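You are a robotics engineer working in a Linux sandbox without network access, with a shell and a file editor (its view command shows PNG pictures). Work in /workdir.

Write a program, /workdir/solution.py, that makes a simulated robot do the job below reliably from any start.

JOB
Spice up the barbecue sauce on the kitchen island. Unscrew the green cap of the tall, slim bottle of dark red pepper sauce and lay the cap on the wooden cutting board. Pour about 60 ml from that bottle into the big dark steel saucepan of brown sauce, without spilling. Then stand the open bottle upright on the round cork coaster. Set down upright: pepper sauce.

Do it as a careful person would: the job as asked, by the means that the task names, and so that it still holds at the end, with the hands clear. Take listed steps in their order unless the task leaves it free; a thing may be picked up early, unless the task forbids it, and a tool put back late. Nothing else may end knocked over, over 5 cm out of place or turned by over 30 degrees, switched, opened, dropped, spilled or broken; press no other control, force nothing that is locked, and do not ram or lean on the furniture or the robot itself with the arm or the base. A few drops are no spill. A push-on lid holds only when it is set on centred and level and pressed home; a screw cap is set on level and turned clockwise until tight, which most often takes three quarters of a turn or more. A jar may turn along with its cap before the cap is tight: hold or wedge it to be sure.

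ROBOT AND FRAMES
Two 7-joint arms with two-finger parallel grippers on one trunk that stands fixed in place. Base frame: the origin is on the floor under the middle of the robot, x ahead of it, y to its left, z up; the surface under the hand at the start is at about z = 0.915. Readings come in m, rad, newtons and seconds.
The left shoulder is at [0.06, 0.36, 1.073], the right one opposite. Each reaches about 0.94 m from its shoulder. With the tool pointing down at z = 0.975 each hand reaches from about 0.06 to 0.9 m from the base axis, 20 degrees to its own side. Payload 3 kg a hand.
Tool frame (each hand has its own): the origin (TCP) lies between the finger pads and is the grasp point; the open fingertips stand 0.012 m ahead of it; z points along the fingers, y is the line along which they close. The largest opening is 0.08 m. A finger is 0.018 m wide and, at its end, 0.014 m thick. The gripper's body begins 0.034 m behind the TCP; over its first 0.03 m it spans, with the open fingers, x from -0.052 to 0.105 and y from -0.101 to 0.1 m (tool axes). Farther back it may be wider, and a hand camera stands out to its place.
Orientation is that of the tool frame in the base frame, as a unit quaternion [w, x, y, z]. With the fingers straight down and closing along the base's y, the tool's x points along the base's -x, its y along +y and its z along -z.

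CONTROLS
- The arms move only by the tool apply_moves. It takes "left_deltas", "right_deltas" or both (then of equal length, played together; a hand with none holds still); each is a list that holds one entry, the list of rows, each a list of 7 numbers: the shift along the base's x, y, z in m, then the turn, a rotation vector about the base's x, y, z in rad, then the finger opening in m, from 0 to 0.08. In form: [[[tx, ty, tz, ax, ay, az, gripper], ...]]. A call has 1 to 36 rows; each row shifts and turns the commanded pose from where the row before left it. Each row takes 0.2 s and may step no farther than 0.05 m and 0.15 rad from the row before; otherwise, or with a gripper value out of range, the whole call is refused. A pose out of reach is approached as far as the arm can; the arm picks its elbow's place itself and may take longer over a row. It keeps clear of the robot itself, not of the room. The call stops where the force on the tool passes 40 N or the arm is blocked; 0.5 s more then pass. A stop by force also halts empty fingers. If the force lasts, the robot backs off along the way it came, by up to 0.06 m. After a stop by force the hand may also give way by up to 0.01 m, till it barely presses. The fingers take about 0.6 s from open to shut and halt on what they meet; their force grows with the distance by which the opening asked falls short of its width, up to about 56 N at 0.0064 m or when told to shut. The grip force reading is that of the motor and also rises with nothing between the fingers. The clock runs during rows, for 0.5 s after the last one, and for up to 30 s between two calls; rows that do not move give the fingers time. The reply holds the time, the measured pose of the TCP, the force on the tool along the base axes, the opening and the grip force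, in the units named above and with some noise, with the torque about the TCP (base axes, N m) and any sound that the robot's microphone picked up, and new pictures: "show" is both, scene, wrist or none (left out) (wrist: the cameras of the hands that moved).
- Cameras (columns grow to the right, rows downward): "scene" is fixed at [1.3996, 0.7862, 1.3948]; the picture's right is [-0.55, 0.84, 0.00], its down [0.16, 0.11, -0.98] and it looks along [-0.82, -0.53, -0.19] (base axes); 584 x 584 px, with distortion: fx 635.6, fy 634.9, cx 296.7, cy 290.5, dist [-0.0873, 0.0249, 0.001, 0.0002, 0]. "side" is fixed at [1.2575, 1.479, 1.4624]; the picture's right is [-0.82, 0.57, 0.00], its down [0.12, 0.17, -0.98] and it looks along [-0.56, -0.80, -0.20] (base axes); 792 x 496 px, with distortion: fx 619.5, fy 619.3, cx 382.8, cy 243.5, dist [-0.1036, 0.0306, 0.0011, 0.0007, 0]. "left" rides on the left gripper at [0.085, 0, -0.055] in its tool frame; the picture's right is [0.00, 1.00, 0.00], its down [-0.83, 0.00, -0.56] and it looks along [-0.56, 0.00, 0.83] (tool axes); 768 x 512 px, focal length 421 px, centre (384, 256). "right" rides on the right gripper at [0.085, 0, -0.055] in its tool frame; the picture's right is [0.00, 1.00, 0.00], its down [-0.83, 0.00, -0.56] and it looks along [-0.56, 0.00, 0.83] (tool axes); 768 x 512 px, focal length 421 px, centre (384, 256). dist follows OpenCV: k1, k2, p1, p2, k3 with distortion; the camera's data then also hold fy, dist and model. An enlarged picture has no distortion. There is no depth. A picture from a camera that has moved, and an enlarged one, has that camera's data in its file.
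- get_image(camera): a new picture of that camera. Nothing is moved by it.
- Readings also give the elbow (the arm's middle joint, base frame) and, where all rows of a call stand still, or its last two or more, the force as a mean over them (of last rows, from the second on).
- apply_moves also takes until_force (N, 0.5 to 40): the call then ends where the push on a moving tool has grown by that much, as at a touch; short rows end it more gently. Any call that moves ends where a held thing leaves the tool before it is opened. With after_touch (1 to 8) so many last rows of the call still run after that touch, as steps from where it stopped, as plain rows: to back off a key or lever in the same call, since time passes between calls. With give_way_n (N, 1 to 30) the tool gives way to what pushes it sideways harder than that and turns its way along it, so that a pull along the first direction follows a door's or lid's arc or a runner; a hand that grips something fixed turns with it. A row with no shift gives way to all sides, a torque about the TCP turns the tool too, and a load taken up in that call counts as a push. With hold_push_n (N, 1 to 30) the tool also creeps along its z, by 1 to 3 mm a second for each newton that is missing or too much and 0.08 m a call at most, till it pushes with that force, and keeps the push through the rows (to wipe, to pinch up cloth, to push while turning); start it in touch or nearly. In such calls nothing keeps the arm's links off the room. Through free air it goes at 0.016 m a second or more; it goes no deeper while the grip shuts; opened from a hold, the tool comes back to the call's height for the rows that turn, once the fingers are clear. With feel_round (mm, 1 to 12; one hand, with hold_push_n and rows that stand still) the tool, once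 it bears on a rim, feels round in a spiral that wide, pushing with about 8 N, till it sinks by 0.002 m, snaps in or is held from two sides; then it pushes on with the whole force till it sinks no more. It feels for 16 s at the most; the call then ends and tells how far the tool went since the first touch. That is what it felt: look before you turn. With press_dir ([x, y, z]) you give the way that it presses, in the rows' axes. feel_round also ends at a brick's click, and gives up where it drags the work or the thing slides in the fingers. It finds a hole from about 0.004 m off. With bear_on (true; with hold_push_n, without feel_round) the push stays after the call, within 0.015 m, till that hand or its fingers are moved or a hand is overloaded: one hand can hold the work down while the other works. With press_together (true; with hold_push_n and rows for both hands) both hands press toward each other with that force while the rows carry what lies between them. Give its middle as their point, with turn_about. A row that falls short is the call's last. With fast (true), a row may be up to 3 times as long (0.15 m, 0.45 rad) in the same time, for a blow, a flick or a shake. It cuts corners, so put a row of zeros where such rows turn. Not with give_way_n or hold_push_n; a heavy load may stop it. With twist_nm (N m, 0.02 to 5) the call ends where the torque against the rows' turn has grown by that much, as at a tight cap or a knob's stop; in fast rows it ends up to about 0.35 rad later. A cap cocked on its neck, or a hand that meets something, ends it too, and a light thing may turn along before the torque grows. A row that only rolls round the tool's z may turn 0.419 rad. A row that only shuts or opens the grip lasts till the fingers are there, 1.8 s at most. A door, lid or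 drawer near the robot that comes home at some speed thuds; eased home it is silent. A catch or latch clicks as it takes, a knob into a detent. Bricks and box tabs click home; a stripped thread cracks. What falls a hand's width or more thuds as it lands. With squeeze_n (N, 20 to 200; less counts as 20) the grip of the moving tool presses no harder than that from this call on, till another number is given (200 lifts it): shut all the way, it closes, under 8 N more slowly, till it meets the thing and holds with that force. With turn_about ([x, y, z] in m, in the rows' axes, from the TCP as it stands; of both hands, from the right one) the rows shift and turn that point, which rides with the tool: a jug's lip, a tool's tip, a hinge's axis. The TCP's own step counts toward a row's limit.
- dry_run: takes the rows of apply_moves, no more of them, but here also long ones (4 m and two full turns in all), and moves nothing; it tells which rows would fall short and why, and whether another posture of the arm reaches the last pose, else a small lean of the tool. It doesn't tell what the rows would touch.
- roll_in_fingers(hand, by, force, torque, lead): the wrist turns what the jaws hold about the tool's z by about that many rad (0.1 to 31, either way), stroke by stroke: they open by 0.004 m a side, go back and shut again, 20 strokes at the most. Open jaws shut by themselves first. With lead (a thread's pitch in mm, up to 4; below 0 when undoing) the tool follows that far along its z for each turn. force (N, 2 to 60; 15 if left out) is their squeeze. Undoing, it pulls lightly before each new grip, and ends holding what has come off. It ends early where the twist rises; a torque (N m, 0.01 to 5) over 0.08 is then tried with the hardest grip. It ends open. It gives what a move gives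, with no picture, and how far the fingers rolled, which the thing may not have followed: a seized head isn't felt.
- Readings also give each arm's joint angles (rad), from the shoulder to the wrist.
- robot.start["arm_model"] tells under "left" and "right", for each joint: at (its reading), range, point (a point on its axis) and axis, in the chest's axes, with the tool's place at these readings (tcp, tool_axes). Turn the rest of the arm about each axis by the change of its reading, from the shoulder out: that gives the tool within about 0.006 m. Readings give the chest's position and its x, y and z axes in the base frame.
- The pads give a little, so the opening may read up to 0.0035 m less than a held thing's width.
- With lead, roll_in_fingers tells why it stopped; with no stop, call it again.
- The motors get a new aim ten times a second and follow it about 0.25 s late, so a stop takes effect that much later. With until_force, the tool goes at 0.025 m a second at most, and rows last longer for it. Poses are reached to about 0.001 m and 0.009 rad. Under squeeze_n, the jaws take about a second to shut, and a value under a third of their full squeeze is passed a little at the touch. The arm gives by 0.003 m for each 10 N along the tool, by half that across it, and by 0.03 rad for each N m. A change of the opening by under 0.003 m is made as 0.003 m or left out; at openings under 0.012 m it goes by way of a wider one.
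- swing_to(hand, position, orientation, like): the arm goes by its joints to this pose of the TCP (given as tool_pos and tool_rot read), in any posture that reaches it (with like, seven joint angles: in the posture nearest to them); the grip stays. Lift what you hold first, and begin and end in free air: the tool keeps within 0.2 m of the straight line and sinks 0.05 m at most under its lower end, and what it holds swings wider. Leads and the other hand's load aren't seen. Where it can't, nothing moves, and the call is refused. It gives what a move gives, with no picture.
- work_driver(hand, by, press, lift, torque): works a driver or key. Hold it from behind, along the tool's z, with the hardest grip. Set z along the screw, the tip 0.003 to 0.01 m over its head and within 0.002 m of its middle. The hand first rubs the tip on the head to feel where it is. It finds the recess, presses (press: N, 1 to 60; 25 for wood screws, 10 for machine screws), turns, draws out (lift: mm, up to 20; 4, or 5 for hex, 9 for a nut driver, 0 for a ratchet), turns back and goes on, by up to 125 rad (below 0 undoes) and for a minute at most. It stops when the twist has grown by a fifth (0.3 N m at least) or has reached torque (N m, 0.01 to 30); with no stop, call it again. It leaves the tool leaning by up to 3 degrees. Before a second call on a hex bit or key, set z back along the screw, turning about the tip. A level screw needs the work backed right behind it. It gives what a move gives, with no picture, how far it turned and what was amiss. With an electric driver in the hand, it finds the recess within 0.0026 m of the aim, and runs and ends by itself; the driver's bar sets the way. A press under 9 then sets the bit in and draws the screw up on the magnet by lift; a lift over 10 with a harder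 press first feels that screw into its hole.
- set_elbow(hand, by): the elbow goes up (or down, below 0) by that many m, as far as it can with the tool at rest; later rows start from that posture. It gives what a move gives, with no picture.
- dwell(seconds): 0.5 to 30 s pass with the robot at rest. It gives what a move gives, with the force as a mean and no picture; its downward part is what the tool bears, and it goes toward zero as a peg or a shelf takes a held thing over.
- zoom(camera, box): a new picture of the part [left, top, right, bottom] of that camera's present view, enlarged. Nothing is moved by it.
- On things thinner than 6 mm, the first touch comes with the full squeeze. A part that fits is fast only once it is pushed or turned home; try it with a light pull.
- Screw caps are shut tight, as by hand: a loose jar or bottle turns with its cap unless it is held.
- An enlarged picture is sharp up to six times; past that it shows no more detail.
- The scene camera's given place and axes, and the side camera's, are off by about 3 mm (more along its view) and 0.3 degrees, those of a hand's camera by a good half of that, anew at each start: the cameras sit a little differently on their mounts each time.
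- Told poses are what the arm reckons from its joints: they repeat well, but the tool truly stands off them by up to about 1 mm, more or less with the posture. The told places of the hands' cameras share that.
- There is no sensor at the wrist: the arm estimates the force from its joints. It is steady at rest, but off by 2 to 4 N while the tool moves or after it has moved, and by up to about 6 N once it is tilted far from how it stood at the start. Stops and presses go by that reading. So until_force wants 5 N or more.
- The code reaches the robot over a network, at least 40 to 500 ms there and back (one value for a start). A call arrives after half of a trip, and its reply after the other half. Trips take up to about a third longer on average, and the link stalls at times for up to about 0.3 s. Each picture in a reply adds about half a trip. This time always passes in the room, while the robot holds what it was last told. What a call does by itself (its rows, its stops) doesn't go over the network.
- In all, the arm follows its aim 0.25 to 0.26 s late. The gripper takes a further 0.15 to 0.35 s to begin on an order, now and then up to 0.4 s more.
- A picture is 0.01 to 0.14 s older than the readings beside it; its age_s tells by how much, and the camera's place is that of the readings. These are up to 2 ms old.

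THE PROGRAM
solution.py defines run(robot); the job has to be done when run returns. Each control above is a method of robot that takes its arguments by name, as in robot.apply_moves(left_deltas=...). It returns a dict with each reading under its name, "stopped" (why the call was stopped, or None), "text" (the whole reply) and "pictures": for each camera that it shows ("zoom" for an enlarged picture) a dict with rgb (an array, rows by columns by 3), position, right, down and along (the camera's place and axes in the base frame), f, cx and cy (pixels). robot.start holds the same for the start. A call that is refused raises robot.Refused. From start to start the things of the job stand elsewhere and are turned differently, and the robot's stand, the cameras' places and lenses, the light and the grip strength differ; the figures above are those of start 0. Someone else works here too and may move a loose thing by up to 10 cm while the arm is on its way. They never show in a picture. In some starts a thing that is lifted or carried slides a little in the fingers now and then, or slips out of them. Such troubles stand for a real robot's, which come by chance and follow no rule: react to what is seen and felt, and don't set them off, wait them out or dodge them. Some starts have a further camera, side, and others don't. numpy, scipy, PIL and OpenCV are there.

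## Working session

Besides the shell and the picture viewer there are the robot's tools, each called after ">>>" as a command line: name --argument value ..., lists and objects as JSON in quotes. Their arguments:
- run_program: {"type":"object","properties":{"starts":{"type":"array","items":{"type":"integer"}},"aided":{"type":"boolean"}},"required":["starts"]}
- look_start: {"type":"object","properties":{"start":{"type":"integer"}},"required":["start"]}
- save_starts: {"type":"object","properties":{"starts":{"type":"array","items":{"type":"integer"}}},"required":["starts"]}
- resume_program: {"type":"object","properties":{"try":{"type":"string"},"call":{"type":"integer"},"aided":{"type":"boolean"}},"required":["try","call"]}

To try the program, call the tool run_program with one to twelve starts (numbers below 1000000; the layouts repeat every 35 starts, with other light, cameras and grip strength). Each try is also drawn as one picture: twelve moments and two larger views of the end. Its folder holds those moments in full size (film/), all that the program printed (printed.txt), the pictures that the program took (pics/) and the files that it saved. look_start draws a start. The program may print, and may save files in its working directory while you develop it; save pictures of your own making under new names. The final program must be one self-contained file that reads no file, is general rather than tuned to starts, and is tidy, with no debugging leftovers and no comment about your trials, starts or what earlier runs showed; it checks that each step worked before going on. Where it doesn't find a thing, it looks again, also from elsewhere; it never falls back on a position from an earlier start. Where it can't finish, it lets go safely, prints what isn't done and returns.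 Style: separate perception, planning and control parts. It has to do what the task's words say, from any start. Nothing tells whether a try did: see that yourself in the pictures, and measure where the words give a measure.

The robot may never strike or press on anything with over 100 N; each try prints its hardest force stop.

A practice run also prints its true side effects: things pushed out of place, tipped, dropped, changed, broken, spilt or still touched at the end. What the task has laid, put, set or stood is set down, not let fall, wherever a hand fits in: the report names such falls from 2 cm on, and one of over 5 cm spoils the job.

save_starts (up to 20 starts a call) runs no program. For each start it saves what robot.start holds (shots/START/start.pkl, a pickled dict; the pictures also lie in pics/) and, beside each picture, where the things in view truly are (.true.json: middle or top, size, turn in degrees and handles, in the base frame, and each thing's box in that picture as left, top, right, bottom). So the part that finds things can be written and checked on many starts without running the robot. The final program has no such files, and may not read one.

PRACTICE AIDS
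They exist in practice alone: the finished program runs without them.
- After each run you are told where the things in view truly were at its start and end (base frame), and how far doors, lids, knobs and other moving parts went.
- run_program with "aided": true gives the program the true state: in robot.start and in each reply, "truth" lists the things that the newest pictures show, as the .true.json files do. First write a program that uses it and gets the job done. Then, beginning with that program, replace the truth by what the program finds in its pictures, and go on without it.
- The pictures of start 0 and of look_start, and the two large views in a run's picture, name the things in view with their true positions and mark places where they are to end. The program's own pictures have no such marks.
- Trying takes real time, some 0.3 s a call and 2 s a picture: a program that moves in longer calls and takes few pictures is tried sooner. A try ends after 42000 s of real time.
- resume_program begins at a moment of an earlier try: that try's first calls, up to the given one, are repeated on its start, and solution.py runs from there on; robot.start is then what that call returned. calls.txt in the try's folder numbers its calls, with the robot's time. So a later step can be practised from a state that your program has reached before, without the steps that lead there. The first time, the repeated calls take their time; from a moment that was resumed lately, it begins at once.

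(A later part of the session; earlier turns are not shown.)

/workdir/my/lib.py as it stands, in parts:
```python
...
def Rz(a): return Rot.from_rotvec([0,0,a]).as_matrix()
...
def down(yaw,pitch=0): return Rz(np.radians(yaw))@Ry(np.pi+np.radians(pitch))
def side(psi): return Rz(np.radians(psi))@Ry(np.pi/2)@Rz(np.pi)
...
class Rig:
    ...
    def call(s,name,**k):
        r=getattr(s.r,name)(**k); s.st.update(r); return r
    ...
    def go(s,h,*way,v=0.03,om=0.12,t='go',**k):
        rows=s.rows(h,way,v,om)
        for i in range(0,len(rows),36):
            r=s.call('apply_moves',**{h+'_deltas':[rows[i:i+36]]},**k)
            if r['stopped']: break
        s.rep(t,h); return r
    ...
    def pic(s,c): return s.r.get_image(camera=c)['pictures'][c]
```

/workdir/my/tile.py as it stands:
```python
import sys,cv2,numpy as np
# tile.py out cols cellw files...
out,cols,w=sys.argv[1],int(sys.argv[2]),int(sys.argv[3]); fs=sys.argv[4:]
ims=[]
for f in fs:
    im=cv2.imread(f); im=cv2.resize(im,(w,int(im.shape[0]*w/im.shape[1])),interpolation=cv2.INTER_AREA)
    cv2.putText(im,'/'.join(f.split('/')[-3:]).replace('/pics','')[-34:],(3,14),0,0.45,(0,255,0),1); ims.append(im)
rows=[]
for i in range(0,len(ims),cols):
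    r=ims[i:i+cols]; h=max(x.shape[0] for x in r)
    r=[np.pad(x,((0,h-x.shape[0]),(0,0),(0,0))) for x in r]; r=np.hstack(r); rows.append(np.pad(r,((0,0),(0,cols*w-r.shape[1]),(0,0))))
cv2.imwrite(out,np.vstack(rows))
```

View /workdir/my/t.png

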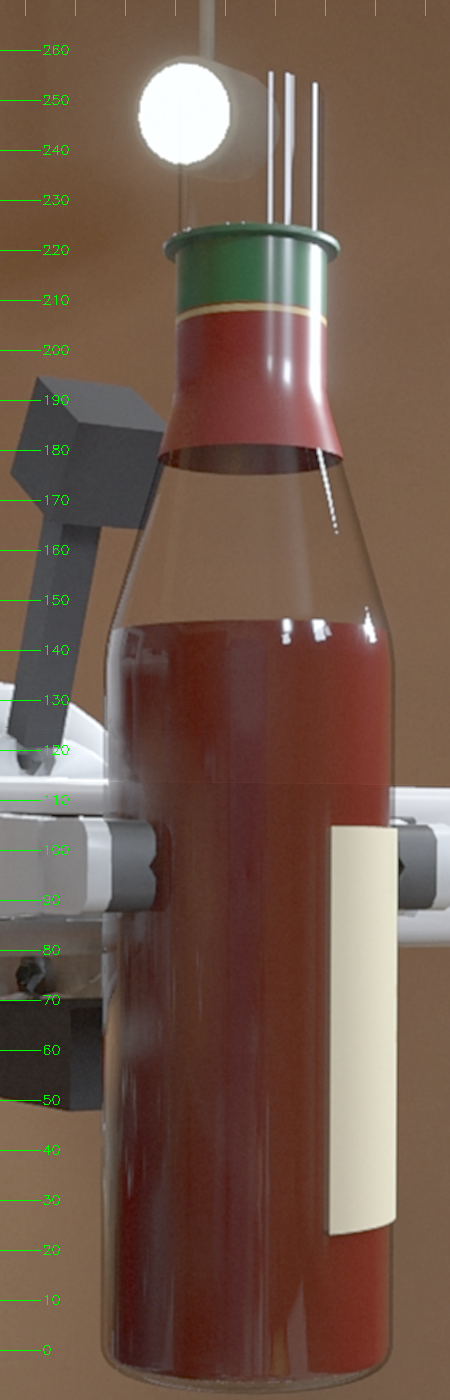

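```bash
cd /workdir; cat > my/vol.py <<'E'
import numpy as np
PH=np.array([0.002,0.138,0.146,0.160,0.179,0.190,0.196,0.253]); PR=np.array([29.1,29.1,27.9,24.2,18.3,15.4,14.8,14.8])/1e3
def held(th,wall=.0018,head=0):
    h=np.linspace(PH[0],PH[-1],500); r=np.interp(h,PH,PR)-wall; t=np.radians(th)
    s=np.clip(((PH[-1]-h)*np.cos(t)-r[-1]*np.sin(t)+head)/np.sin(t)/r,-1,1)
    return np.trapezoid(r*r*(np.arcsin(s)+s*np.sqrt(1-s*s)+np.pi/2),h)*1e6
def upright(l,wall=.0018):
    h=np.linspace(PH[0],l,500); return np.trapezoid(np.pi*(np.interp(h,PH,PR)-wall)**2,h)*1e6
if __name__=='__main__':
    print([(l,round(upright(l/1e3))) for l in range(90,200,10)])
    print([(t,round(held(t))) for t in [60,65,70]+list(range(72,92,2))])
E
python3 my/vol.py
cat > my/e4.py <<'E'
def run(robot):
    g=Rig(robot); g.w['right']=0.08
    pan=np.array([.435,.349,0]); psi=-75; R0=side(psi); d=-Rz(np.radians(psi))[:,1]
    g.go('right',([.45,.0,1.32],down(80,-56)),([.5,.1,1.25],down(95,-50)))
    def pose(th):
        R=R0@Rz(np.radians(th)); return pan-d*.18+[0,0,np.interp(th,[0,50,75],[1.22,1.18,1.14])],R
    g.go('left',pose(0),v=.02); g.pic('left')
    g.go('left',*[pose(t) for t in(25,50,70,75)],v=.02,om=.08); g.pic('right')
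    for th in(77,78,79,80,81,82,83):
        g.go('left',pose(th),v=.01,om=.03,t=f'th{th}'); robot.zoom(camera='right',box=[250,100,490,260])
        o=[]
        for i in range(6): r=g.call('dwell',seconds=1); o.append(r['left_mean force'][2])
        print(o,np.degrees(np.arccos(g.pose('left')[1][2,0])),[k for k in r if 'sound' in k or 'heard' in k]); robot.zoom(camera='right',box=[250,100,490,260])
    g.go('left',*[pose(t) for t in(75,50,25,0)],v=.02,om=.08); g.pic('left'); g.pic('right')
E
cat my/lib.py my/e4.py > solution.py
```

```text
[(90, 206), (100, 229), (110, 253), (120, 276), (130, 300), (140, 323), (150, 345), (160, 362), (170, 376), (180, 386), (190, 393)]
[(60, 415), (65, 412), (70, 407), (72, 401), (74, 392), (76, 379), (78, 360), (80, 332), (82, 289), (84, 237), (86, 183), (88, 128), (90, 77)]
```

>>> resume_program --try "runs/005_start0" --call 41 --aided true

```text
start 0: the program ran to its end; ended at 185 s after 71 calls; force stops 0; side effects: pepper sauce is still touched; picture: runs/007_start0/film.png
truly, at the start (base frame, m): pepper sauce bottle middle [0.255, -0.039, 1.041], turned 90.0 degrees; wooden cutting board middle [0.438, 0.299, 0.926], turned 90.0 degrees; steel saucepan middle [0.353, 0.333, 1.011], turned -169.0 degrees; cork coaster middle [0.375, -0.33, 0.919], turned 53.0 degrees; cookbook cover middle [0.501, -0.361, 1.047], turned to 0.0 degrees (shut 0.0, open 175.0); first chapters of the cookbook middle [0.496, -0.362, 1.046], turned to 0.0 degrees (shut 0.0, open 165.0); banded bunch of collard greens middle [0.413, -0.539, 1.115], turned 90.0 degrees; cookbook middle [0.488, -0.363, 1.052], turned 93.0 degrees; lid middle [0.363, -0.037, 1.127], turned 94.0 degrees; lid middle [0.255, -0.039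, 1.156], turned 90.0 degrees; tomato middle [0.541, 0.121, 0.97]; honey dipper middle [0.578, -0.24, 0.962], turned 88.0 degrees; glass measuring jug middle [0.411, -0.16, 0.978], turned 95.0 degrees; wooden spoon middle [0.426, 0.143, 0.944], turned -157.0 degrees; pig-shaped vase middle [0.387, -0.56, 1.03], turned 128.0 degrees; honey ramekin middle [0.608, -0.245, 0.941], turned 90.0 degrees
truly, at the end (base frame, m): pepper sauce bottle middle [0.61, 0.396, 1.247], turned 125.0 degrees; wooden cutting board middle [0.438, 0.299, 0.926], turned 90.0 degrees; steel saucepan middle [0.353, 0.333, 1.011], turned -169.0 degrees; cork coaster middle [0.375, -0.33, 0.919], turned 53.0 degrees; lid middle [0.363, -0.037, 1.127], turned 94.0 degrees; tomato middle [0.541, 0.121, 0.97]; teaspoon middle [0.641, 0.307, 0.955], turned -124.0 degrees; mustard ramekin middle [0.656, 0.327, 0.941], turned 90.0 degrees; wooden spoon middle [0.426, 0.143, 0.944], turned -157.0 degrees; red spatula middle [0.478, 0.49, 0.944], turned 180.0 degrees; whiskey bottle middle [0.363, -0.037, 1.025], turned 94.0 degrees; empty ramekin middle [0.532, -0.004, 0.941], turned 90.0 degrees; lid middle [0.335, 0.181, 0.952], turned 0.0 degrees; empty ramekin middle [0.676, 0.065, 0.941], turned 90.0 degrees; spice tin middle [0.665, -0.027, 0.938], turned 98.0 degrees; glass measuring jug middle [0.411, -0.16, 0.978], turned 95.0 degrees
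truly, parts that move: cookbook cover turns from 0 (shut) to 175 (open) degrees: 0 at the start, 0 to 0 on the way, 0 at the end; first chapters of the cookbook turns from 0 (shut) to 165 (open) degrees: 0 at the start, 0 to 0 on the way, 0 at the end
  97.1 go r p[0.5, 0.0999, 1.2501] q[0.22, -0.033, 0.431, 1.859, 0.908, 0.979, -1.407] F[0.9, 0.8, -0.1] T[0.14, 0.06, 0.19] w0.0796 g0.0 
  99.1 go l p[0.6092, 0.3952, 1.2208] q[0.298, 0.079, -0.796, 2.033, 1.501, 1.801, 1.04] F[-2.5, 1.4, -1.3] T[0.02, -0.25, 0.51] w0.0564 g56.0 
 103.7 go l p[0.6084, 0.3955, 1.1398] q[0.23, 0.208, -0.747, 2.091, 1.525, 1.848, -0.435] F[-0.3, 0.8, -0.4] T[0.1, -0.19, 0.46] w0.0564 g55.7 
 104.9 th77 l p[0.6087, 0.3957, 1.1401] q[0.23, 0.208, -0.747, 2.089, 1.522, 1.845, -0.468] F[-1.7, -0.1, -0.6] T[0.08, -0.13, 0.58] w0.0564 g56.0 
[-0.62, -0.62, -0.63, -0.65, -0.62, -0.6] 76.99646015702214 []
 115.7 th78 l p[0.6088, 0.3958, 1.1399] q[0.229, 0.208, -0.745, 2.089, 1.525, 1.848, -0.487] F[-1.2, 2.5, -1.8] T[-0.03, -0.2, 0.52] w0.0564 g55.6 
[-1.83, -1.81, -1.8, -1.79, -1.76, -1.75] 78.05311995087666 []
 126.6 th79 l p[0.6089, 0.3959, 1.1399] q[0.23, 0.206, -0.747, 2.087, 1.52, 1.843, -0.501] F[-0.6, 2.0, -0.2] T[0.04, -0.11, 0.37] w0.0564 g55.8 
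[-0.12, -0.09, -0.11, -0.12, -0.11, -0.1] 78.83713061505246 []
 137.6 th80 l p[0.6082, 0.3957, 1.1407] q[0.227, 0.208, -0.744, 2.093, 1.529, 1.85, -0.522] F[-0.5, 2.1, -1.0] T[0.09, -0.16, 0.34] w0.0564 g56.3 
[-1.16, -1.19, -1.18, -1.16, -1.12, -1.12] 79.96963903331199 []
 148.5 th81 l p[0.61, 0.3953, 1.1399] q[0.229, 0.211, -0.744, 2.087, 1.527, 1.847, -0.536] F[-2.7, 2.4, -0.1] T[0.11, -0.14, 0.54] w0.0564 g56.2 
[-0.04, -0.04, -0.04, -0.04, -0.04, -0.03] 80.91091521686268 []
 159.3 th82 l p[0.6083, 0.3957, 1.1394] q[0.227, 0.208, -0.744, 2.093, 1.524, 1.847, -0.562] F[-2.3, 1.5, 0.1] T[0.1, -0.25, 0.69] w0.0564 g55.3 
[0.1, 0.08, 0.06, 0.06, 0.06, 0.07] 82.14504410493399 []
 170.2 th83 l p[0.6084, 0.3954, 1.1403] q[0.229, 0.202, -0.744, 2.091, 1.518, 1.841, -0.574] F[-2.6, 1.4, -1.0] T[0.05, -0.18, 0.66] w0.0564 g55.9 
[-1.01, -0.96, -0.95, -0.95, -0.97, -0.98] 83.01196261838268 []
 184.8 go l p[0.6094, 0.3957, 1.2196] q[0.267, 0.077, -0.763, 2.039, 1.504, 1.798, 1.035] F[-3.2, 1.9, -2.1] T[-0.17, -0.33, 0.45] w0.0564 g56.0
```

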